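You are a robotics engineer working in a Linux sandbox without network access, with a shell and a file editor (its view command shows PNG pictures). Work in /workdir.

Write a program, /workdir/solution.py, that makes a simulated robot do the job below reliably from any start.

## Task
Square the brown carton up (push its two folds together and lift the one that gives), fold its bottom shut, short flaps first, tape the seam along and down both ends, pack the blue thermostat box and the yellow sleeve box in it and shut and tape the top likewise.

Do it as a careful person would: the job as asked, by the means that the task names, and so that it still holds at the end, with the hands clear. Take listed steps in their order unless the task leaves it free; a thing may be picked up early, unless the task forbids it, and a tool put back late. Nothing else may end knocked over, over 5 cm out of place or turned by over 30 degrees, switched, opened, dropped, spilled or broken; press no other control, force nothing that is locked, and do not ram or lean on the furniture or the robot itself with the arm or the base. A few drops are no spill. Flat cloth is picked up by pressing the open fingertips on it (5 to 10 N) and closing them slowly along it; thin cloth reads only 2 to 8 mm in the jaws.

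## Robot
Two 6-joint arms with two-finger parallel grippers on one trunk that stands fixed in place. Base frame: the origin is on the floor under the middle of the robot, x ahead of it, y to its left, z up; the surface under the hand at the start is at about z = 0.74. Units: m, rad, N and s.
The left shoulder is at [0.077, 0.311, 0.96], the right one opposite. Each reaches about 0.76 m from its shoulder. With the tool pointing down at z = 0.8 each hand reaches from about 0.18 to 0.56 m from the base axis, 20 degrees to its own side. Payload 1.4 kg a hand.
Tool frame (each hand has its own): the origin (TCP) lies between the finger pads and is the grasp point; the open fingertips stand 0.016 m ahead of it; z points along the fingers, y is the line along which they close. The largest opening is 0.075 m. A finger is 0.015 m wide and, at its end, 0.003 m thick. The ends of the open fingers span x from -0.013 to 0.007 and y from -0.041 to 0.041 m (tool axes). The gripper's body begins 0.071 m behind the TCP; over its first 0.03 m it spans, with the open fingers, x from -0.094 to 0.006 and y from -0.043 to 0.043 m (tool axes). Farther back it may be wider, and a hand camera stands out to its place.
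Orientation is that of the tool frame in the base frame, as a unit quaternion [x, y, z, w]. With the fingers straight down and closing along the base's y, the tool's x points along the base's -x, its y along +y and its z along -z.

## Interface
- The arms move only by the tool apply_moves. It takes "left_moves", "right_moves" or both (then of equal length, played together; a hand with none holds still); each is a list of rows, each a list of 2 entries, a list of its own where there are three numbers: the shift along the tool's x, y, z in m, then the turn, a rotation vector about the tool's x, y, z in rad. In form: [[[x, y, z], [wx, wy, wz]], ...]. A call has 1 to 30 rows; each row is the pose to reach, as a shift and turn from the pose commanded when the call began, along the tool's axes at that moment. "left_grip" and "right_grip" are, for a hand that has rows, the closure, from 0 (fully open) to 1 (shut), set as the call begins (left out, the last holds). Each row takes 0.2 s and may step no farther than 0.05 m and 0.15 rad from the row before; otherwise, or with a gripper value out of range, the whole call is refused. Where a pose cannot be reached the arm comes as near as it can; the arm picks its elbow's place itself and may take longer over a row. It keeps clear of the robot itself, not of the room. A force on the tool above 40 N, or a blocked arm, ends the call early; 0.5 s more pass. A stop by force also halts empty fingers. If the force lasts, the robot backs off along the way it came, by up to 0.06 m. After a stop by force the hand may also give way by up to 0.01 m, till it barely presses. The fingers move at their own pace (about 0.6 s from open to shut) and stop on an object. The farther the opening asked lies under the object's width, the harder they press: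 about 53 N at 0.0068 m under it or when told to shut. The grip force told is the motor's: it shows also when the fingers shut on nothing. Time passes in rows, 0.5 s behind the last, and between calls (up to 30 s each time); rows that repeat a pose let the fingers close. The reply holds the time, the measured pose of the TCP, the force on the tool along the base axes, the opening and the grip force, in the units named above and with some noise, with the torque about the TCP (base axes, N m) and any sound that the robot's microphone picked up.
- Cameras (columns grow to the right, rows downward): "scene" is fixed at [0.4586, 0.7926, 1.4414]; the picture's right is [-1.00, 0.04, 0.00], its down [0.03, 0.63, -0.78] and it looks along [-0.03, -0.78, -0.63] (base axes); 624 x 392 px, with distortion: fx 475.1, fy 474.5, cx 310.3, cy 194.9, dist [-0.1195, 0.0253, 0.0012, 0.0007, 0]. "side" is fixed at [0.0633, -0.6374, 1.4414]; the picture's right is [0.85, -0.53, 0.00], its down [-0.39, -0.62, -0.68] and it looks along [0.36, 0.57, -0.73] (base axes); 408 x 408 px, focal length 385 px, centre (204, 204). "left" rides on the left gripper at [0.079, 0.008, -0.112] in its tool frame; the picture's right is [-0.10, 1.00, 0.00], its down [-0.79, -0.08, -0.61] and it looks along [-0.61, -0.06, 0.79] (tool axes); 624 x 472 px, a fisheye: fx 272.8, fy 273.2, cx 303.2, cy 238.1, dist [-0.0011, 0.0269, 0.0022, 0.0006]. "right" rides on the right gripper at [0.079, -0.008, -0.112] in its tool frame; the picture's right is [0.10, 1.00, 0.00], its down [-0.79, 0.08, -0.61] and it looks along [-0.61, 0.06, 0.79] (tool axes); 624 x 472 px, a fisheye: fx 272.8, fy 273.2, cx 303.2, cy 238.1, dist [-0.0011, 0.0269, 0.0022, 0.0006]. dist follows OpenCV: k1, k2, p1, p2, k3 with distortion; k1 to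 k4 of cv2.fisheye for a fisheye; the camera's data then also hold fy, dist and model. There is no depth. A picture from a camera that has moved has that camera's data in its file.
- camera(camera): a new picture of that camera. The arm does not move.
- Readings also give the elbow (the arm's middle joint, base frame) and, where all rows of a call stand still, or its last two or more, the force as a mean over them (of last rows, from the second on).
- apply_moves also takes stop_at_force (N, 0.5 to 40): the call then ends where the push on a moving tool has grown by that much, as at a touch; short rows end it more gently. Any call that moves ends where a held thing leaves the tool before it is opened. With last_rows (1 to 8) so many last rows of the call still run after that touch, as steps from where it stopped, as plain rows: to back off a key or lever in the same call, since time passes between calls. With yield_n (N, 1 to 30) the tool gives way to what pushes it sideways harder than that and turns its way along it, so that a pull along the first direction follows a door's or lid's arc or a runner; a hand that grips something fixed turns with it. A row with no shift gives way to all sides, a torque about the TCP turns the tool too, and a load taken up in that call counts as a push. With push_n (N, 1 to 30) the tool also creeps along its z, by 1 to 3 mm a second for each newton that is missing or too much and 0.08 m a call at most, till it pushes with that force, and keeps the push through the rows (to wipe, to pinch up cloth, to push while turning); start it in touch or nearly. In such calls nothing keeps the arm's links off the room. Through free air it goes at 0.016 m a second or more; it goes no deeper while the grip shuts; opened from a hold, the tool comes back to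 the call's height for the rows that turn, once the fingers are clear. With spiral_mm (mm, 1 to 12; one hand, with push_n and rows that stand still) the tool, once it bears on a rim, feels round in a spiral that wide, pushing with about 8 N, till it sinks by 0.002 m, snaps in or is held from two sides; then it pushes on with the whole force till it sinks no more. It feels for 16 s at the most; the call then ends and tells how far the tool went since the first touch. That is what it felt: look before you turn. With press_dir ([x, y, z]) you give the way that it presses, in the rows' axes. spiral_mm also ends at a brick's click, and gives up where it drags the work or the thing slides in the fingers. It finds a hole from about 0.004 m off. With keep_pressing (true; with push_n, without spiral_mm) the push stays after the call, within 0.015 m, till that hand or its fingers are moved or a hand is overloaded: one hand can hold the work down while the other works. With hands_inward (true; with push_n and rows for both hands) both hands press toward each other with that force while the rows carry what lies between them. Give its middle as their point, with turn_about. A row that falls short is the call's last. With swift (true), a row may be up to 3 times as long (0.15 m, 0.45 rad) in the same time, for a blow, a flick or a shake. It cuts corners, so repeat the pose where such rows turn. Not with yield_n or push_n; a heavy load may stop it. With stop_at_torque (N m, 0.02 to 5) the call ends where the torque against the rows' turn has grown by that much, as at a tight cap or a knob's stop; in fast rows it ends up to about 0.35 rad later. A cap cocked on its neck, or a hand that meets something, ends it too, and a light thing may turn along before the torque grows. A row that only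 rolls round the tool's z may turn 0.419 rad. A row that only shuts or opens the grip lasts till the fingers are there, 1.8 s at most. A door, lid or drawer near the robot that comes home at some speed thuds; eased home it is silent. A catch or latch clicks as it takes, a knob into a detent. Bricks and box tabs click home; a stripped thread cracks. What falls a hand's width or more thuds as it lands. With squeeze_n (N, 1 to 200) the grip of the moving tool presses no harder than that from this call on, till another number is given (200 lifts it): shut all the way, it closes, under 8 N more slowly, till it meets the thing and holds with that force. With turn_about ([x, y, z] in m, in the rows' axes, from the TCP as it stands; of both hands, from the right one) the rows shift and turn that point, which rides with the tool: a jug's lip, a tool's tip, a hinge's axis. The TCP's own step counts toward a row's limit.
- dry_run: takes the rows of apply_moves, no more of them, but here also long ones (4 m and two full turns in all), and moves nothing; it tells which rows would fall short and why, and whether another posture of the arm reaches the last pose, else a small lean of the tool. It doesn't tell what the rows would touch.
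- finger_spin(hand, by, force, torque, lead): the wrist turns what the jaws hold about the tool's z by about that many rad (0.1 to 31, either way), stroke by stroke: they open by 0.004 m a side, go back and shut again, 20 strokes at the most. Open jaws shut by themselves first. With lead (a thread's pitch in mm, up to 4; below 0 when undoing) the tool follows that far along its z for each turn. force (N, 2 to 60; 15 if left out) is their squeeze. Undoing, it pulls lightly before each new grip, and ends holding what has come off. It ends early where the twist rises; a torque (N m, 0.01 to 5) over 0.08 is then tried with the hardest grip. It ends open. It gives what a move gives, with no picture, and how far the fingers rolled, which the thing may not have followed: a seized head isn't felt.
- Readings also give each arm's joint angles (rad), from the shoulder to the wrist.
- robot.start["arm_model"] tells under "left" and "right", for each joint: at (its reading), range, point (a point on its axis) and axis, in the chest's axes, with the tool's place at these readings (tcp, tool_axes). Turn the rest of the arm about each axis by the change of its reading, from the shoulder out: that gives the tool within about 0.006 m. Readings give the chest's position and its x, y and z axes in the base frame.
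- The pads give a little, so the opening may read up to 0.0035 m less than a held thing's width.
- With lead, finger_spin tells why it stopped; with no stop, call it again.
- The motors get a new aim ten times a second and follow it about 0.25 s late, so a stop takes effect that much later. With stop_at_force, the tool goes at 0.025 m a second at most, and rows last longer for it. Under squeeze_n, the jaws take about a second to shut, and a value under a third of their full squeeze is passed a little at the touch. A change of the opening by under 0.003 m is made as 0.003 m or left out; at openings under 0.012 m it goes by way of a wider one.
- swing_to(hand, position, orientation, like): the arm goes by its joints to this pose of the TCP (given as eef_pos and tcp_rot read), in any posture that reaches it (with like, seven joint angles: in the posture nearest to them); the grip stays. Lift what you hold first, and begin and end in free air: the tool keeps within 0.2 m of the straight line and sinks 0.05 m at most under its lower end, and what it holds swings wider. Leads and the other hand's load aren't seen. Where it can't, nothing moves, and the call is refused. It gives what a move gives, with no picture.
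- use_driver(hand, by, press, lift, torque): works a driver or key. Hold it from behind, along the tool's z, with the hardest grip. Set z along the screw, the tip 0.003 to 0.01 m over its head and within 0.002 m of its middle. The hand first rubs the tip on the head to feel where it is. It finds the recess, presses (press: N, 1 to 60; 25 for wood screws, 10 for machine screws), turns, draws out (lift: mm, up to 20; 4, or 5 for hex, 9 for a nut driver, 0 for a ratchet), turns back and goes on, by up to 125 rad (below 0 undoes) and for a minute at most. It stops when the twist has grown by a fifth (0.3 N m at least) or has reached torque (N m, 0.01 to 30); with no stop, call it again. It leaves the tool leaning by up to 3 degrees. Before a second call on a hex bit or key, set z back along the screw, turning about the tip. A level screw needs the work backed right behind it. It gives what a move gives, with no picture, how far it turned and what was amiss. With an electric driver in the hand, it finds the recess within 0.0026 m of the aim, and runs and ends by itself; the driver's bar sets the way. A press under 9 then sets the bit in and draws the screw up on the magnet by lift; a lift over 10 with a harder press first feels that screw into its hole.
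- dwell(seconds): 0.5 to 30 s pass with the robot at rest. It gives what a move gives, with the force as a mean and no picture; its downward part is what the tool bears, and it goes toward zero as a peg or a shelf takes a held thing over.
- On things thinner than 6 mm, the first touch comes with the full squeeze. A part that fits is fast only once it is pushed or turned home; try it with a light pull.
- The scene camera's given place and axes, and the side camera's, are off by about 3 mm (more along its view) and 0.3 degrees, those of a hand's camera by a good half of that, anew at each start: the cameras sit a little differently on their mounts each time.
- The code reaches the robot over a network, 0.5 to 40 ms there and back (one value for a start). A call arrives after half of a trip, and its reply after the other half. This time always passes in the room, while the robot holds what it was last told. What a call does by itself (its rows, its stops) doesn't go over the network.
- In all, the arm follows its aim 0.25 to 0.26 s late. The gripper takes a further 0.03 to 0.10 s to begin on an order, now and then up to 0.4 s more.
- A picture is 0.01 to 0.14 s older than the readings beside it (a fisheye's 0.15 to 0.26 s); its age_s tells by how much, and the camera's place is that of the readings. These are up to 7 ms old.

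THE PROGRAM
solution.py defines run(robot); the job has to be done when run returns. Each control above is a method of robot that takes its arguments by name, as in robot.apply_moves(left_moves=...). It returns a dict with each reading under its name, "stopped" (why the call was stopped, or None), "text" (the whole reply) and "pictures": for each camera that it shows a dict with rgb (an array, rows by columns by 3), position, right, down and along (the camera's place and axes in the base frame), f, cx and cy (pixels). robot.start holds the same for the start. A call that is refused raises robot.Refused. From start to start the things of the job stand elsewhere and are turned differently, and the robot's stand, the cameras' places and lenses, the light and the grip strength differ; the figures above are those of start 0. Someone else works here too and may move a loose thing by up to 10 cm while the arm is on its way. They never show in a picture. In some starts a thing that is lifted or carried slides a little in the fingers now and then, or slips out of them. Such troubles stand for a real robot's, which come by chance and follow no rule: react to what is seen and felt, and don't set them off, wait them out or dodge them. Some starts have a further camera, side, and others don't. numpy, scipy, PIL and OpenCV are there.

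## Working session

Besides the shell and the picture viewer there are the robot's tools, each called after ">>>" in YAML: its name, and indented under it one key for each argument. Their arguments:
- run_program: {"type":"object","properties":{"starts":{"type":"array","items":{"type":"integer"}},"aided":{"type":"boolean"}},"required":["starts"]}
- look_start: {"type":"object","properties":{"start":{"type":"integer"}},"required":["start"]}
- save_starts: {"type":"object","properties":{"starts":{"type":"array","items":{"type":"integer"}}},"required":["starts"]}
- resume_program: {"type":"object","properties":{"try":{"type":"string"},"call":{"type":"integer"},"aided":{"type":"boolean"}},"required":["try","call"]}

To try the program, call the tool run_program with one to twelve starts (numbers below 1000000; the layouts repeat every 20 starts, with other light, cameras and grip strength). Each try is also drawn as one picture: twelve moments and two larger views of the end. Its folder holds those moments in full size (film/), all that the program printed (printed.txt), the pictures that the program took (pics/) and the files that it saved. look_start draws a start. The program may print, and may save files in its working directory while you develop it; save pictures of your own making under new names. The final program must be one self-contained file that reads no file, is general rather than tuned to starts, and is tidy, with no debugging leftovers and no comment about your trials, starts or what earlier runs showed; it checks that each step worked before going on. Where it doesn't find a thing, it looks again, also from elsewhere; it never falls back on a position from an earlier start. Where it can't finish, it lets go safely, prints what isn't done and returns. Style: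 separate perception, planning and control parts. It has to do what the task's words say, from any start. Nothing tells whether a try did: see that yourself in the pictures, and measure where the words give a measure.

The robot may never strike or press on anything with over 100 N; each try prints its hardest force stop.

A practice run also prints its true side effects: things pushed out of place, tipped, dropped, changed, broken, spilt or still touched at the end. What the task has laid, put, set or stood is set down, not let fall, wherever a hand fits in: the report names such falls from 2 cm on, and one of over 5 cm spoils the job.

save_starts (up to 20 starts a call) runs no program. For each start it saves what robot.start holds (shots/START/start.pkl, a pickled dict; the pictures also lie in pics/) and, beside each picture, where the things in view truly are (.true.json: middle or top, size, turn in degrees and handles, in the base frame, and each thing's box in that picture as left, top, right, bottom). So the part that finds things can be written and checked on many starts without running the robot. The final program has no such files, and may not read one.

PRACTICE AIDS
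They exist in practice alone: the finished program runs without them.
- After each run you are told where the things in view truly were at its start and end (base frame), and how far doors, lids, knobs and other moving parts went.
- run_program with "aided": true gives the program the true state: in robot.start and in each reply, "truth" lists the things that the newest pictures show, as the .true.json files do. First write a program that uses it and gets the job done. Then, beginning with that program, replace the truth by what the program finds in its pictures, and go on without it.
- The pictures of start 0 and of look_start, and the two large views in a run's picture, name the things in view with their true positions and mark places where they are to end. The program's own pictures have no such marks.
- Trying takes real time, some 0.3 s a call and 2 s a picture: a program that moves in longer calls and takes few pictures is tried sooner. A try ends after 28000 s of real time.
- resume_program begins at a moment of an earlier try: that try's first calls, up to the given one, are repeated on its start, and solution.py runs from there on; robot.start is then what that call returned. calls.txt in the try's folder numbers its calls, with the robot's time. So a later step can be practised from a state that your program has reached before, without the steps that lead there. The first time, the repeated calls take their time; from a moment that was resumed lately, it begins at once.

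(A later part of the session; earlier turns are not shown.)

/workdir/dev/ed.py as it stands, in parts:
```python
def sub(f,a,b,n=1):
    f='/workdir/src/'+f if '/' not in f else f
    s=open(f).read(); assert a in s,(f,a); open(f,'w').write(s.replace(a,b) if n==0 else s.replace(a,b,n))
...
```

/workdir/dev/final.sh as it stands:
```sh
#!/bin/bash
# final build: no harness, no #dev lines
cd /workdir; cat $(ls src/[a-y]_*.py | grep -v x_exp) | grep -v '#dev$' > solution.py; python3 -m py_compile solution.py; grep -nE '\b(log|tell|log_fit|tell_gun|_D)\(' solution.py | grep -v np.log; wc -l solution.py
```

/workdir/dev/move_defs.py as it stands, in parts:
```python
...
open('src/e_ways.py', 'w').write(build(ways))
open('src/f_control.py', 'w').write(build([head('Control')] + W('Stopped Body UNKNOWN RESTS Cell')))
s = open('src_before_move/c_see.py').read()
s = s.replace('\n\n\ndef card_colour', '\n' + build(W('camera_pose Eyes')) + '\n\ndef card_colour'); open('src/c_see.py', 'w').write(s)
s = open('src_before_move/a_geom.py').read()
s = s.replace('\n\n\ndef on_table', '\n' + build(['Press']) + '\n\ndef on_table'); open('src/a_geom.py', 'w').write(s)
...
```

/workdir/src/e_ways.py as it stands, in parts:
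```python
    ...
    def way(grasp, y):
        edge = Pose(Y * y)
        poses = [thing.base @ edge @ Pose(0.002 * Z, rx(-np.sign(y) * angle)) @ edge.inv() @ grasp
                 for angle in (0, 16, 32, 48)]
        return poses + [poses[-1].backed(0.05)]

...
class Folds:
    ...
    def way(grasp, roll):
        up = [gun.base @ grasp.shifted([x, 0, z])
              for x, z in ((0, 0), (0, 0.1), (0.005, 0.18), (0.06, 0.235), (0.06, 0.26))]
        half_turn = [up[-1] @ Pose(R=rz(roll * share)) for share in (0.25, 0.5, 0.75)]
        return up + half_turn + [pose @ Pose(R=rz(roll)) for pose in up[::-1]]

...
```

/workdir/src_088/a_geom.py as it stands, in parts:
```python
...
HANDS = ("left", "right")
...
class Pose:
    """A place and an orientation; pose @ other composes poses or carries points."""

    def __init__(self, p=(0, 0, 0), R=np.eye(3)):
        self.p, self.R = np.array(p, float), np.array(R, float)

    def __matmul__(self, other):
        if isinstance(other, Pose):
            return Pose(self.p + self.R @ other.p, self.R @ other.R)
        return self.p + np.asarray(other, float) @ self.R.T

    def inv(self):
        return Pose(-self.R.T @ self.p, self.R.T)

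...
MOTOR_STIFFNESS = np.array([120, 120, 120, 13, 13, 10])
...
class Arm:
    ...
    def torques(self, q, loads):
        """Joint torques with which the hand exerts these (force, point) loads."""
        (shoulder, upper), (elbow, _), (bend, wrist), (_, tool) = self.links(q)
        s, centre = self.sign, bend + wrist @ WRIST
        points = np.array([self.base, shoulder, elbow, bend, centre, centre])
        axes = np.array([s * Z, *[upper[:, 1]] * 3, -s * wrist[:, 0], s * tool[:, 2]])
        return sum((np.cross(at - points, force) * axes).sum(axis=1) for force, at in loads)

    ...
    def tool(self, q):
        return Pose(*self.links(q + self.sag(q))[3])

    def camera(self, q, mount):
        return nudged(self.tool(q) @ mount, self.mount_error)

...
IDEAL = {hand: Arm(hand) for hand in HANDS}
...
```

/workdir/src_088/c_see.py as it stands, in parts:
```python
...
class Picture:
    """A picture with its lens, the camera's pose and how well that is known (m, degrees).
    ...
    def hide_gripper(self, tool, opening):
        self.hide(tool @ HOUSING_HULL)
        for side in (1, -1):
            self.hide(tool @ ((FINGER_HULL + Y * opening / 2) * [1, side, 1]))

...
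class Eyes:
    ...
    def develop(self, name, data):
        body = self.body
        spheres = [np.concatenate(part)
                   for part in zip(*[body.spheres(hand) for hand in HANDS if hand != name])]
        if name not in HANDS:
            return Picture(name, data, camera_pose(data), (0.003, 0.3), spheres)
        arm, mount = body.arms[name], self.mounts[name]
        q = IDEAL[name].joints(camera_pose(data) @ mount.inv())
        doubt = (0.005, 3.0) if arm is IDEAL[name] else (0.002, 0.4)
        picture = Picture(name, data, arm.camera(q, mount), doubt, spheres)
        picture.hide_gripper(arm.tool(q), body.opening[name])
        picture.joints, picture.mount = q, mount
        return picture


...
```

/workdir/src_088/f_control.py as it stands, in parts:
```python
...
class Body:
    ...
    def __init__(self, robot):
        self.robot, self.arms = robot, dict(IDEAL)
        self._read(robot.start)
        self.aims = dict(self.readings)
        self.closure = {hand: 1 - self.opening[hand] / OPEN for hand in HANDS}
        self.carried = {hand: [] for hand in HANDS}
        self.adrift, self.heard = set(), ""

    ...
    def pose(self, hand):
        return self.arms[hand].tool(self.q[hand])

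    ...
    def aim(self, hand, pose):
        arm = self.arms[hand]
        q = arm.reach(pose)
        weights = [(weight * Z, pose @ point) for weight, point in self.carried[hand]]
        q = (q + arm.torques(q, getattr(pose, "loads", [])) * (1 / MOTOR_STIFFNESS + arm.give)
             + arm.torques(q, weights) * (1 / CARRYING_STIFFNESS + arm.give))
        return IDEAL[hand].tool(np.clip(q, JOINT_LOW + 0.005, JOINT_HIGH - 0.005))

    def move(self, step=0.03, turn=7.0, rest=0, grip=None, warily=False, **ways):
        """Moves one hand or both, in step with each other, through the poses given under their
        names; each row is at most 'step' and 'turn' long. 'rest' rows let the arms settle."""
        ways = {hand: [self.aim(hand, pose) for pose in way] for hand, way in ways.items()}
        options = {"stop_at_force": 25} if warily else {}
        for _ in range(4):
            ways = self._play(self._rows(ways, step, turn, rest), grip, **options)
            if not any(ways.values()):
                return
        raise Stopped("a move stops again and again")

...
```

```bash
cd /workdir && python3 - <<'E'
exec(open('dev/ed.py').read())
sub('c_see.py','''        doubt = (0.005, 3.0) if arm is IDEAL[name] else (0.002, 0.4)
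        picture = Picture(name, data, arm.camera(q, mount), doubt, spheres)
        picture.hide_gripper(arm.tool(q), body.opening[name])
''','''        bent = arm.give * arm.torques(q, body.loads[name])
        doubt = (0.005, 3.0) if arm is IDEAL[name] else (0.004, 0.8) if bent.any() else (0.002, 0.4)
        picture = Picture(name, data, arm.camera(q - bent, mount), doubt, spheres)
        picture.hide_gripper(arm.tool(q - bent), body.opening[name])
''')
sub('f_control.py','''        self.carried = {hand: [] for hand in HANDS}
''','''        self.carried, self.loads = ({hand: [] for hand in HANDS} for _ in range(2))
''')
sub('f_control.py','''        q = (q + arm.torques(q, getattr(pose, "loads", [])) * (1 / MOTOR_STIFFNESS + arm.give)
''','''        q = (q + arm.torques(q, pose.loads) * (1 / MOTOR_STIFFNESS + arm.give)
''')
sub('f_control.py','''        ways = {hand: [self.aim(hand, pose) for pose in way] for hand, way in ways.items()}
''','''        self.loads.update({hand: way[-1].loads for hand, way in ways.items()})
        ways = {hand: [self.aim(hand, pose) for pose in way] for hand, way in ways.items()}
''')
sub('a_geom.py','''    """A place and an orientation; pose @ other composes poses or carries points."""

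''','''    """A place and an orientation; pose @ other composes poses or carries points."""

    loads = ()

''')
E
grep -n "loads" src/*.py; dev/build.sh -; OMP_NUM_THREADS=1 ERR=1 python3 dev/mock3.py 0 3 7 101 150 2>&1 | tail -12
```

```text
src/a_geom.py:95:    loads = ()
src/a_geom.py:139:        self.loads = [(np.array(force, float), np.array(point, float))]
src/a_geom.py:228:    def torques(self, q, loads):
src/a_geom.py:229:        """Joint torques with which the hand exerts these (force, point) loads."""
src/a_geom.py:234:        return sum((np.cross(at - points, force) * axes).sum(axis=1) for force, at in loads)
src/c_see.py:179:        bent = arm.give * arm.torques(q, body.loads[name])
src/f_control.py:13:    allow for the arms' errors and for how far their soft joints yield to loads."""
src/f_control.py:20:        self.carried, self.loads = ({hand: [] for hand in HANDS} for _ in range(2))
src/f_control.py:44:        q = (q + arm.torques(q, pose.loads) * (1 / MOTOR_STIFFNESS + arm.give)
src/f_control.py:51:        self.loads.update({hand: way[-1].loads for hand, way in ways.items()})
start 3 214 calls 627 s robot 23 s cpu {'margin': (0.07, 162), 'fixed': (0.011, 158, 'left'), 'arms': (0.012, 195)}
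start 0 199 calls 594 s robot 24 s cpu {'margin': (0.03, 113), 'fixed': (0.014, 115, 'left'), 'arms': (-0.001, 83)}
start 7 226 calls 658 s robot 22 s cpu {'margin': (0.01, 95), 'fixed': (0.015, 133, 'left'), 'arms': (0.013, 120)}
start 101 224 calls 649 s robot 24 s cpu {'margin': (0.06, 76), 'fixed': (0.014, 133, 'left'), 'arms': (0.016, 120)}
start 150 198 calls 592 s robot 21 s cpu {'margin': (0.14, 155), 'fixed': (0.015, 115, 'left'), 'arms': (0.001, 83)}
```

```bash
cd /workdir && cat src/e_ways.py
```

```text
# ---------------------------------------------------------------------------------------------
# Planning: the hands' ways for loose things
# ---------------------------------------------------------------------------------------------

def from_first(ways):
    """A plan whose stances are the first poses of the hands' ways."""
    return {hand: way[0] for hand, way in ways.items()}, ways


def possible(plan, *arguments):
    with suppress(Trouble):
        plan(*arguments)
        return True
    return False


def tip_at(point, R):
    """The tool's pose with its fingertips at a point."""
    return Pose(point - R @ FINGERTIP, R)


def pressing(point, R, force):
    return Press(tip_at(point, R), force, point)


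def hover(pose, height=0.035):
    """The pose from which a grasp is reached, and by which it is left."""
    return pose.backed(0.035).raised(height)


def grasp_ease(rooms, hand, pose):
    return ease(rooms, {hand: [pose, hover(pose, 0.01)]})


def plan_taking(cell, thing, hand, plan, *arguments):
    """plan(cell, thing, hand, *arguments) gives a grasp, as the tool's pose in the thing's frame,
    and the details of where the thing is to go."""
    grasp, details = plan(cell, thing, hand, *arguments)
    return {hand: hover(thing.base @ grasp)}, (grasp, details)


SLOTS = [(x, 0.205, yaw) for x in (0.335, 0.495) for yaw in (0, 180)]
HANDOVERS = [(x, y, yaw + turn) for x, y, yaw, turn in product(
    (0.42, 0.36, 0.48), (0.0, -0.04), (0, 30, 60, -30), (0, 180))]


def in_slot(box):
    return abs(wrap(box.yaw, 180)) < 12 and any(np.hypot(box.x - x, box.y - y) < 0.02
                                                for x, y, _ in SLOTS)


def clear_places(cell, thing, spots):
    """Those of the spots (x, y, yaw) at which a thing would lie clear of all others, as poses."""
    bulk = thing.base.inv() @ np.vstack([block.spheres()[:, :3] for block in thing.solids()])
    return [place for place in (on_table(*spot) for spot in spots) if not any(
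        block.distance(place @ bulk).min() < 0.03 for block in cell.obstacles(thing.name))]


def plan_move(cell, thing, hand, spots):
    """A grasp and a place, at one of the spots, with which this hand can move a thing."""
    rooms = cell.rooms(thing.name, opening=OPEN)
    clear = clear_places(cell, thing, sorted(spots, key=lambda spot: abs(spot[0] - thing.x) > 0.09))

    def ratings(grasp):
        return [min(grasp_ease(rooms, hand, place @ grasp), 0.015) for place in clear]

    def rate(grasp):
        rating = grasp_ease(rooms, hand, thing.base @ grasp)
        return min(rating, max(ratings(grasp), default=-1)) if rating > 0 else rating

    grasp = choose(thing.grasps(), rate, f"move the {thing.name}", 0.015, 0.006)
    return grasp, clear[np.argmax(ratings(grasp))]


def plan_laying_flat(cell, thing, hand):
    """A grasp, and the poses that tip a thing over a long edge."""
    rooms = cell.rooms(thing.name, opening=OPEN)

    def way(grasp, y):
        edge = Pose(Y * y)
        poses = [thing.base @ edge @ Pose(0.002 * Z, rx(-np.sign(y) * angle)) @ edge.inv() @ grasp
                 for angle in (0, 16, 32, 48)]
        return poses + [poses[-1].backed(0.05)]

    options = ((grasp, way(grasp, y)) for grasp in thing.grasps() for y in thing.tipping_edges())
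    return choose(options, lambda o: ease(rooms, {hand: o[1]}), f"tip the {thing.name}", 0.012, 0)


def raking_way(block, out, dip):
    """A fingertip's poses that hook behind a block and draw it in."""
    R = frame(cos(dip) * out - sin(dip) * Z, -out)
    edge = np.min(block.half / (np.abs(out @ block.pose.R) + 1e-9))
    stages = ((0, 0.07), (0.03, 0.06), (0.03, 0.02), (-0.06, 0.02), (-0.055, 0.07))
    return [tip_at([*block.pose.p[:2], TABLE + z] + out * (edge + beyond), R)
            for beyond, z in stages]


def dragging_way(block, out, arm, dip, side):
    """The same with the fingertip pressed on its top, which the outstretched arm reaches sooner."""
    top = block.pose @ (Z * block.half)
    ahead = unit((top - arm.base) * [1, 1, 0])
    R = frame(cos(dip) * ahead - sin(dip) * Z, side * np.cross(Z, ahead))
    end = top - 0.08 * out
    return [tip_at(top + 0.04 * Z, R), tip_at(top, R), pressing(top, R, -6 * Z),
            pressing(end, R, -6 * Z - 3 * out), tip_at(end, R), tip_at(end + 0.04 * Z, R)]


def plan_raking(cell, thing):
    rooms, blocks = cell.rooms(thing.name), thing.solids()
    x, y, _ = blocks[-1].pose.p
    out = unit([x - 0.25, y - np.clip(y + 0.15, -0.4, 0), 0])
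    options = [{hand: raking_way(blocks[-1], out, dip)}
               for dip, hand in product((65, 55, 48, 42), HANDS)]
    options += [{hand: dragging_way(blocks[0], out, rooms[hand].arm, dip, side)}
                for dip, hand, side in product((55, 47, 40, 33), HANDS, (1, -1))]
    return from_first(choose(options, lambda o: ease(rooms, o), f"reach the {thing.name}", 0.012))


# ---------------------------------------------------------------------------------------------
# Planning: squaring the carton up, moving it and turning it over
# ---------------------------------------------------------------------------------------------

def drawn_back(cell, carton, gap=0.015):
    """The carton, as much nearer to the robot as it needs to be to keep off the leaflet."""
    if "leaflet" not in cell.things:
        return carton
    corners = cell.things["leaflet"].board.inv() @ carton.hull().corners()
    return carton.but(x=carton.x - max(0, (corners[:, 0].max() + gap) / cos(28)))


def flat_place(cell):
    """Where the flat carton is opened: well away from the robot, with room at its right fold."""
    rooms = cell.rooms(*cell.things)
    places = [drawn_back(cell, FLAT.but(x=0.42, y=-0.145, yaw=yaw)) for yaw in (-15, -8, 0)]
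    return choose(sorted(places, key=lambda carton: 0.001 * carton.yaw - carton.x),
                  lambda carton: ease(rooms, {"right": [Folds(carton).right(0, out=0.025)]}),
                  "open the carton", 0, -1)


def sliding_way(carton, goal, hand, azimuth, dip, x):
    R = frame(heading(azimuth, dip), -X)
    spots = [carton.base.toward(goal.base, share) @ [x, 0.13 * SIDE[hand], 0.009]
             for share in np.linspace(0, 1, 5)]
    drag = 2.5 * unit(spots[-1] - spots[0])
    return ([tip_at(spots[0] + 0.05 * Z, R), tip_at(spots[0], R), pressing(spots[0], R, -7 * Z)]
            + [pressing(spot, R, drag - 7 * Z) for spot in spots[1:]]
            + [tip_at(spots[-1], R), tip_at(spots[-1] + 0.06 * Z, R)])


def plan_sliding(cell, carton, goal):
    rooms, what = cell.rooms("carton"), "slide the carton"
    styles = [*product((-60, -80), (60, 50, 40), (0, -0.03, 0.03, 0.07)),
              *product((-100, -115), (70,), (0, -0.03, 0.03))]
    left = choose((sliding_way(carton, goal, "left", *style) for style in styles),
                  lambda way: ease(rooms, {"left": way[1:]}), what, 0.025)
    right = choose((sliding_way(carton, goal, "right", *style)
                    for style in product((30, 90, 140), (75, 60), (0, 0.03, 0.06))),
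                   lambda way: ease(rooms, {"left": left[1:], "right": way[1:]}), what, 0.022)
    return from_first({"left": left, "right": right})


class Folds:
    """The poses in which the edges of the fingertips bear right on the lying carton's two folds.
    Only there does a squeeze open it. 'lag' is how much higher each hand feels the table."""

    def __init__(self, carton):
        self.front = carton.base @ Pose(Y * (WIDTH * cos(carton.wall) + LENGTH) / 2)
        self.lag = dict.fromkeys(HANDS, 0.0)

    def edge(self, hand, spot, force):
        R = self.front.R @ frame(heading(-80, 37) if hand == "left" else heading(85, 45), -X)
        tip = self.front.raised(self.lag[hand]) @ spot - 0.003 * R[:, 1] * np.sign(R[2, 1])
        return pressing(tip, R, self.front.R @ force)

    @staticmethod
    def chord(wall):
        return np.array([0, -LENGTH - WIDTH * cos(wall), CARD + WIDTH * sin(wall)])

    def left(self, push=0.0, out=0.0, down=0.0):
        return self.edge("left", [0, out, 0.0048], [0, -push, -down])

    def right(self, wall, push=0.0, out=0.0):
        chord = self.chord(wall)
        return self.edge("right", chord - out * Y, -push * unit(chord))

    def squeezing(self, walls, push):
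        return {"left": [self.left(0.8 * push, down=3)],
                "right": [self.right(wall, push) for wall in walls]}

    def astride(self, wall, push=0.0, out=0.0):
        """The right hand's half-open jaws astride the raised fold, with a tip on either wall."""
        dip, opening = max(45, wall / 2), OPEN * (1 - AJAR)
        R, depth = self.front.R @ frame(heading(85, dip), -X), opening * cos(dip)
        inward = depth / np.tan(max(wall, dip) * DEG) + opening * sin(dip) / 2
        tips = self.front @ (self.chord(wall) + [0, inward - out, (CARD - depth) / 2])
        return pressing(tips, R, push * R[:, 2])

    def outside(self, wall, pose):
        """How far a pose of the right hand is outside the fold of a carton that is open so far."""
        return (pose.p - self.right(wall).p) @ self.front.R @ unit(self.chord(wall))


def plan_opening(_cell, carton):
    folds = Folds(carton)
    return {"left": folds.left(out=0.025).raised(0.04),
            "right": folds.right(carton.wall, out=0.025).raised(0.035)}, folds


def plan_creasing_walls(_cell, carton):
    folds = Folds(carton)
    return {"left": folds.left(out=0.025).raised(0.02),
            "right": folds.astride(carton.wall, out=0.06).raised(0.01)}, folds


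STANDING_PLACES = [Carton(x=0.345, y=-0.08, yaw=9), Carton(x=0.345, y=-0.1, yaw=6)]
EDGE_GRIPS = [Pose([0, along, 0.06], rx(skew) @ frame(-Z, side * Y))
              for skew, along, side in product((30, 15, 0, 45), (0.035, 0), (-1, 1))]


def tipping(carton, goal, first_bend, grip):
    """The right hand's poses that take the lying carton by its upper flap and stand it up."""
    edge = np.array([-WIDTH * sin(carton.wall) / 2 - CARD, 0, -HEIGHT / 2 - FLAP])
    hinge = carton.pose.inv() @ carton.hinge("far")
    poses = []
    for angle, bend in zip((0, 20, 45, 60, 75, 90), (first_bend, first_bend - 17, 0, 0, -3, -5)):
        share = min(angle / 60, 1)
        R = rz(carton.yaw + share * (goal.yaw - carton.yaw)) @ ry(angle - 90)
        foot = (1 - share) * (carton.pose @ edge) + share * (goal.pose @ edge)
        poses.append(Pose(foot - R @ edge, R) @ hinge @ Pose(R=ry(bend)) @ grip)
    low = poses[0].raised(0.012 - 0.06 * sin(first_bend))
    return [low.shifted(-0.04 * carton.base.R[:, 0]), low] + poses


def plan_standing_up(cell, carton):
    wide, shut = cell.rooms("carton", opening=OPEN), cell.rooms("carton")
    goals = [place.sheared(carton.wall, "far") for place in STANDING_PLACES]
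    goal, way = choose(
        ((goal, tipping(carton, goal, bend, grip))
         for goal, bend, grip in product(goals, (32, 45, 55), EDGE_GRIPS)),
        lambda o: min(ease(wide, {"right": o[1][:3]}), ease(shut, {"right": o[1][3:]})),
        "stand the carton up", 0.022)
    return {"right": way[0]}, (goal, way)


def plan_drawing_in(cell, carton):
    rooms = cell.rooms("carton", opening=OPEN)
    goal = carton.at(STANDING_PLACES[0].sheared(carton.wall, "far").base)
    first, last = (c.flap("far", carton.far) for c in (carton, goal))
    grips = [Pose(grip.p, ry(-lean) @ grip.R) for lean in (0, 12) for grip in EDGE_GRIPS]
    way = choose(([(first @ grip).backed(0.05), first @ grip, last @ grip] for grip in grips),
                 lambda w: ease(rooms, {"right": w}), "take the far flap", 0.015, -0.005)
    return {"right": way[0]}, (goal, way)


def truing_way(carton, goal, style):
    """The left fingertip's poses that push the near wall along until the walls are at the goal."""
    def push(wall, out=0.0):
        point = carton.sheared(wall, "far").walls()["left"][1] @ [0.005 + out, 0.05, 0.03]
        return tip_at(point, carton.base.R @ frame(heading(*style), -X))

    return [push(carton.wall, 0.035)] + [push(wall) for wall in np.linspace(carton.wall, goal, 6)]


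def plan_truing(cell, carton):
    if carton.lying:
        raise Trouble("the carton has not stood up")
    rooms, held = cell.rooms("carton"), [cell.body.pose("right")] * 7
    style = choose(product((-80, -65, -50), (35, 25, 45)),
                   lambda s: ease(rooms, {"left": truing_way(carton, 110, s), "right": held}),
                   "square the carton")
    return {"left": truing_way(carton, 90, style)[0]}, style


PACKING_PLACE = {"x": 0.365, "y": -0.005, "yaw": 20.0}


def between_tips(hand, pivot, yaw, pitch, force=0.0, out=0.0):
    """A fingertip on the carton's end wall, on the line along the seam through a pivot."""
    outward = rz(yaw) @ Y * SIDE[hand]
    R = rz(yaw) @ ry(-pitch) @ frame([0, -SIDE[hand], -1], -X)
    return pressing(pivot + outward * (LENGTH / 2 + 0.004 + out), R, -force * outward)


def squeezing_way(hand, stages):
    """A hand's poses that squeeze the carton, take it through stages (pivot, yaw, pitch) and let
    it go."""
    way = [between_tips(hand, *stages[0], 0, out) for out in (0.035, 0.005)]
    for a, b in zip(stages, stages[1:]):
        way += [between_tips(hand, *[u + share * (v - u) for u, v in zip(a, b)], 7)
                for share in (0, 0.33, 0.67)]
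    return way + [between_tips(hand, *stages[-1], force, out)
                  for force, out in ((7, 0), (0, 0.003), (0, 0.035))]


def plan_squeezing(cell, options):
    """Each hand picks its own from these lists of stages."""
    rooms = cell.rooms("carton")
    return from_first({hand: choose((squeezing_way(hand, stages) for stages in options),
                                    lambda way: ease(rooms, {hand: way}),
                                    "take the carton between them", 0.012) for hand in HANDS})


def plan_rolling(cell, carton, goal, landed, spot, goal_spot):
    """Takes the carton by a spot on the near side of its end walls, and rolls it a quarter turn
    away from the robot; its weight swings it the way that the hands turn. Then it is slid from
    where it has landed to its goal."""
    first, down, last = carton.pose @ spot, landed.pose @ goal_spot, goal.pose @ goal_spot
    corners = (carton.hull().corners() - first) @ carton.base.R
    radius = np.hypot(corners[:, 0].max(), corners[:, 2].min())
    ready = np.array([np.clip(first[0], 0.365, 0.39), down[1], first[2]])
    high = np.array([down[0] - 0.42 * radius, down[1], TABLE + radius + 0.01])
    return plan_squeezing(cell, [
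        [(first, carton.yaw, pitch), (ready, 0, 52 - spared), (high, 0, 20), (high, 0, spared - 12),
         ((high + down) / 2 + 0.005 * Z, 0, spared - 12), (down, 0, spared - 12),
         (last, goal.yaw, 5)]
        for spared in (0, 4, 8) for pitch in (52 - spared, 38, 24, 10)])


def plan_shifting(cell, carton, goal):
    return plan_squeezing(cell, [[(c.pose @ [0, 0, 0.015], c.yaw, pitch) for c in (carton, goal)]
                                 for pitch in (10, 24, -5, 38, 52)])


# ---------------------------------------------------------------------------------------------
# Planning: flaps
# ---------------------------------------------------------------------------------------------

LONG_FLAP = {"left": "near", "right": "far"}
BENT, CREASED = 25.0, 44.0
BAR_REACH = 0.056
BAR_TIP, BAR_HEEL = np.array([-0.004, 0, 0.016]), np.array([-0.09, 0, -0.052])


def creasing_ways(carton, pitch):
    """Both hands' poses that bend the short flaps in and let them up again. The fingers' sloping
    sides meet the flaps' edges and so press the carton down, which keeps it from shearing."""
    def on_flap(hand, bend):
        lean = np.interp(bend, (0, 30, 95), (-5, 5, 25))
        out = np.interp(bend, (0, 25), (0.009, 0.005))
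        flap = carton.flap(hand, bend)
        R = carton.rim.R @ ry(-pitch) @ rx(-SIDE[hand] * lean) @ DOWN
        return pressing(flap @ [out, 0, 0.06], R, -flap.R[:, 0] * 3 * max(bend, 0) / 90)

    bends = (-22, -5, 10, 25, 40, 55, 70, 85, 98, 70, 45, 25)
    return {hand: [on_flap(hand, bend) for bend in bends] for hand in HANDS}


def plan_creasing(cell, carton):
    rooms, options = cell.rooms("carton"), (creasing_ways(carton, pitch) for pitch in (18, 25, 32))
    return from_first(choose(options, lambda o: ease(rooms, o), "crease the short flaps"))


def short_flap_ways(carton, azimuth):
    """The poses in which the right fingers' sloping edge, like a bar, comes down on the edge of the
    right flap, while the left fingertip tucks the left flap under it. Neither may slide on the
    card, which would drag the carton along."""
    rim = carton.rim

    def tip(bend):
        flap = carton.flap("left", bend)
        point = flap @ [0.005, 0, 0.05] - 0.03 * rim.R[:, 0]
        return pressing(point, rim.R @ ry(-9) @ rx(-40) @ DOWN, -flap.R[:, 0] * 2.5 * bend / 90)

    def bar(bend, force):
        R = rim.R @ frame(heading(azimuth, 53), Z)
        edge = carton.flap("right", bend) @ [CARD / 2, 0, FLAP]
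        pose = Pose(edge + rim.R @ [0.017, BAR_REACH + LENGTH / 2 - FLAP, 0] - R @ BAR_TIP, R)
        return Press(pose, -force * Z, pose @ ((BAR_TIP + BAR_HEEL) / 2))

    stages = np.arange(9)
    left = [tip(bend) for bend in np.interp(stages, (0, 4), (carton.left, 84))]
    right = [bar(carton.right + share * (90 - carton.right), 6 * share ** 2)
             for share in np.interp(stages, (2, 8), (0, 1))]
    return {"left": [tip(carton.left - 25), *left, left[-1].raised(0.015), left[-1].backed(0.08)],
            "right": [right[0].raised(0.025), *right, right[-1], right[-1]]}


def plan_short_flaps(cell, carton):
    rooms, what = cell.rooms("carton"), "fold the short flaps"
    options = (short_flap_ways(carton, azimuth) for azimuth in (90, 96, 85))
    return from_first(choose(options, lambda o: ease(rooms, o), what, 0.015, -0.02))


def flap_grip(carton, hand, bend, pitch, lead=0, back=0.0):
    """The pose in which a hand holds its long flap by the end. With a lead, the hand is rolled
    ahead of the flap."""
    R = ry(-lead) @ frame([0, cos(pitch), -sin(pitch)], -SIDE[hand] * Z)
    return (carton.flap(LONG_FLAP[hand], bend) @ Pose([0, -0.092, 0.054], R)).backed(back)


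def long_flap_way(carton, hand, pitch, lead):
    """Poses that take a long flap, crease it and bring it back to about where it will rest."""
    bend = getattr(carton, LONG_FLAP[hand])
    way = [flap_grip(carton, hand, bend, pitch, max(lead - bend, 0), back) for back in (0.05, 0)]
    return way + [flap_grip(carton, hand, max(further, bend), pitch)
                  for further in (25, 38, 52, 66, 82, 62, CREASED)]


def plan_long_flap(cell, carton, hand):
    bar = carton.rim.inv() @ cell.body.pose("right") @ BAR_TIP
    if "right" in cell.engaged and abs(bar[1] - BAR_REACH) > 0.02:
        raise Trouble("the short flaps are not both held down")
    wide, shut = cell.rooms("carton", opening=OPEN), cell.rooms("carton")
    pitches = (20, 15, 25, 10, 30, 5) if hand == "left" else (30, 35, 25, 40, 20, 45)
    way, pitch = choose(
        ((long_flap_way(carton, hand, pitch, lead), pitch)
         for pitch, lead in product(pitches, (0, 15, 22))),
        lambda o: min(ease(wide, {hand: o[0][:2]}), ease(shut, {hand: o[0][2:]})),
        f"fold the {LONG_FLAP[hand]} flap", 0.018)
    return {hand: way[0]}, (way, pitch)


# ---------------------------------------------------------------------------------------------
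# Planning: the tape gun and the tape
# ---------------------------------------------------------------------------------------------

# The gun is moved with the camera toward its handle's end, and used with it toward the nose.
MOVING_GRASPS = [Gun().grasp(dip) for dip in (62, 52, 42)]
WORKING_GRASP = Gun().grasp(76, camera=1, depth=0.005)
HANDLE_END = -0.125
GUN_SPOTS = list(product((0.42, 0.38), (-0.6, -0.55), (20, 45, -20)))
TURNING_SPOTS = [(0.385, -0.5, 14), (0.39, -0.56, -90)]
STOPOVERS = list(product((0.38,), (-0.55,), (-90, 90, -120, 120)))


def gun_ease(cell, places, grasps, hand="right"):
    rooms = cell.rooms("tape gun", opening=OPEN)
    return min(grasp_ease(rooms, hand, place @ grasp) for place, grasp in product(places, grasps))


def plan_gun_move(cell, gun, hand, place):
    return choose(MOVING_GRASPS, lambda grasp: gun_ease(cell, [gun.base, place], [grasp], hand),
                  "move the tape gun", 0.01, -0.03), place


def plan_using_gun(_cell, gun, _hand):
    return WORKING_GRASP, gun.base


def plan_turning_over(cell, gun, hand):
    """A grasp, and the poses that lift the gun, roll it by half a turn and lower it again."""
    def way(grasp, roll):
        up = [gun.base @ grasp.shifted([x, 0, z])
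              for x, z in ((0, 0), (0, 0.1), (0.005, 0.18), (0.06, 0.235), (0.06, 0.26))]
        half_turn = [up[-1] @ Pose(R=rz(roll * share)) for share in (0.25, 0.5, 0.75)]
        return up + half_turn + [pose @ Pose(R=rz(roll)) for pose in up[::-1]]

    rooms = cell.rooms("tape gun", opening=OPEN)
    grasps = [gun.grasp(62, camera, HANDLE_END, 0) for camera in (-1, 1)]
    options = [(grasp, way(grasp, roll)) for grasp in grasps for roll in (180, -180)]
    return choose(options, lambda o: ease(rooms, {hand: o[1]}), "turn the tape gun over")


def out_of_the_way(place):
    """Whether the gun leaves room there for a hand beside the flat carton."""
    return (place @ ROLL)[1] < -0.545


def ready_place(cell, gun):
    """The nearest place where the hand can take the gun the way that it is used."""
    spots = product(np.arange(0.36, 0.5, 0.03), np.arange(-0.64, -0.5, 0.03), (35, 45, 55))
    spots = sorted(spots, key=lambda s: np.hypot(s[0] - gun.x, s[1] - gun.y) + 0.001 * s[2])
    places = filter(out_of_the_way, clear_places(cell, gun, spots))
    grasps = [MOVING_GRASPS[0], WORKING_GRASP]
    return choose(places, lambda place: gun_ease(cell, [place], grasps), "turn the tape gun")


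def home_place(cell):
    """Where the gun was found or, if that is at the end of the reach, a little nearer."""
    home = cell.homes["tape gun"]
    nearer = (home @ Pose(R=rz(-10))).shifted([-0.016, 0.016, 0])
    for share, wanted in ((0, 0.005), (0.5, 0.005), (1, -0.018)):
        if gun_ease(cell, [home.toward(nearer, share)], MOVING_GRASPS[:1]) > wanted:
            return home.toward(nearer, share)
    return home.toward(nearer, 1.5)


# The roller's path, as (along the seam, above the rim, lean of the gun, push along, push down).
END, TOP, DEPTH = LENGTH / 2 + CARD + 0.012, CARD / 2 + 0.012, 0.05
WAITING = (-END - 0.04, 0.02, 10, 0, 0)
ONTO_FIRST_END = [(-END - 0.025, -DEPTH, 10, 0, 0), (-END, -DEPTH, 10, 0, 0),
                  (-END, -DEPTH, 10, 5, 0)]
UP_FIRST_END = [(-END, -0.005, 10, 5, 0)]
FIRST_HALF = [(-END, 0.01, 10, 3, 0), (-0.113, 0.024, 10, 2, 0), (-0.097, 0.024, 10, 0, 0),
              (-0.092, TOP, 10, 1, 4), (-0.04, TOP, 0, 1, 4), (0, TOP, -5, 1, 4)]
SECOND_HALF = [(0.04, TOP, 15, 0, 4), (0.095, TOP, 49, 0, 4), (0.105, TOP, 49, 0, 3),
               (0.117, TOP, 49, 0, 0), (END + 0.005, 0.006, 49, 0, 0),
               (END + 0.003, -0.013, 49, 0, 0), (END, -0.014, 49, -5, 0), (END, -DEPTH, 49, -5, 0)]
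CUTTING = [(END, -DEPTH, 31, -4, 0)]
LEAVING = [(END + 0.02, -0.04, 27, 0, 0), (END + 0.025, 0, 12, 0, 0), (END + 0.02, 0.04, 3, 0, 0)]
NOSE_DOWN = np.array([[0, 0, -1.0], [0, -1, 0], [-1, 0, 0]])


def roller_way(carton, held, path):
    """The right hand's poses that take the roller of the gun it holds along a path."""
    rim, way = carton.rim, []
    for y, z, lean, along, down in path:
        R, roller = rim.R @ rx(-lean) @ NOSE_DOWN, rim @ [-0.003, y, z]
        pose = Pose(roller - R @ ROLLER, R) @ held.base.inv()
        way.append(Press(pose, rim.R @ [0, along, -down], roller))
    return way


def holding(carton, azimuth, height, force=0.0):
    """The left fingers' sloping edge across the seam, ahead of the roller."""
    R, point = carton.rim.R @ frame(heading(azimuth, 56), Z), carton.rim @ [0, 0.06, height]
    return Press(Pose(point - R @ (BAR_TIP + BAR_HEEL) / 2, R), -force * Z, point)


def keeping(carton, azimuth, height, force=0.0):
    """The left fingertip on the far flap, beside the roller's path."""
    R = carton.rim.R @ frame(heading(azimuth, 47), Z)
    return pressing(carton.rim @ [0.056, 0.072, height], R, -force * Z)


def taping_styles(cell, carton):
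    """How easy it is to tape a carton, and the best styles of holding and of keeping it."""
    held = Gun(origin=Pose()).at(WORKING_GRASP.inv())
    rooms = {"left": cell.room("left", ["carton"], 0.0, alone=True),
             "right": cell.room("right", ["carton"], 0.022, held, alone=True)}
    first = roller_way(carton, held, [WAITING, ONTO_FIRST_END[0], FIRST_HALF[-2]])
    last = roller_way(carton, held, [*SECOND_HALF[:2], SECOND_HALF[4], SECOND_HALF[-1], *LEAVING])
    hold = max((ease(rooms, {"right": first, "left": [holding(carton, style, height)
                                                      for height in (0.075, 0, 0)]}), style)
               for style in range(-163, -145, 3))
    keep = max((ease(rooms, {"right": last, "left": [keeping(carton, style, 0)]}), style)
               for style in range(-154, -133, 4))
    return min(hold[0], keep[0]), hold[1], keep[1]


def taping_place(cell, pitch):
    carton = cell.things["carton"].but(near=CREASED, far=CREASED)
    rooms = cell.rooms("carton")

    def there(spot):
        return drawn_back(cell, carton.at(on_table(*spot)), 0.01)

    def rate(spot):
        leaving = [flap_grip(there(spot), "left", CREASED, pitch, back=back) for back in (0, 0.06)]
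        return min(taping_styles(cell, there(spot))[0], ease(rooms, {"left": leaving}))

    spots = product((0.395, 0.41), (-0.1, -0.08, -0.12, -0.14), (39, 42, 36, 33, 30))
    return there(choose(spots, rate, "tape the carton", 0.019, -0.012)).base


def plan_holding(cell, carton):
    _, hold, keep = taping_styles(cell, carton)
    log('styles', _, hold, keep) #dev
    return {"left": holding(carton, hold, 0.085)}, (hold, keep)


# ---------------------------------------------------------------------------------------------
# Planning: packing
# ---------------------------------------------------------------------------------------------

def floor(cell):
    """The height of what the next box is set on."""
    return 2 * CARD + len(cell.packed) * BOX_SIZE[2]


def way_in(carton, height, across=0.0):
    """The left hand's poses down into the carton. It is as long as the carton, so it goes in
    upright and along the seam."""
    return [carton.base @ Pose([across, -0.003, z], rz(-90) @ ry(-tilt) @ DOWN)
            for z, tilt in ((0.24, 14), (0.16, 5), (0.11, 0), (height, 0))]


def plan_going_in(_cell, carton):
    return from_first({"left": way_in(carton, 0.04)})


def plan_packing(cell, box, hand):
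    """The plain grasp, which has to be free also when the carton stands ready beside the box."""
    rooms = cell.rooms(box.name, opening=OPEN)
    rooms[hand].blocks += drawn_back(cell, cell.things["carton"].but(**PACKING_PLACE)).solids()
    return choose(box.grasps((0,), (0,)), lambda grasp: ease(rooms, {hand: [box.base @ grasp]}),
                  f"take the {box.name}", least=0), None
```

```bash
cd /workdir && dev/final.sh && awk 'length>100' solution.py; cp solution.py final_093.py; python3 -m pyflakes solution.py 2>&1 | head
```

```text
2886 solution.py
python3.13: No module named pyflakes
```

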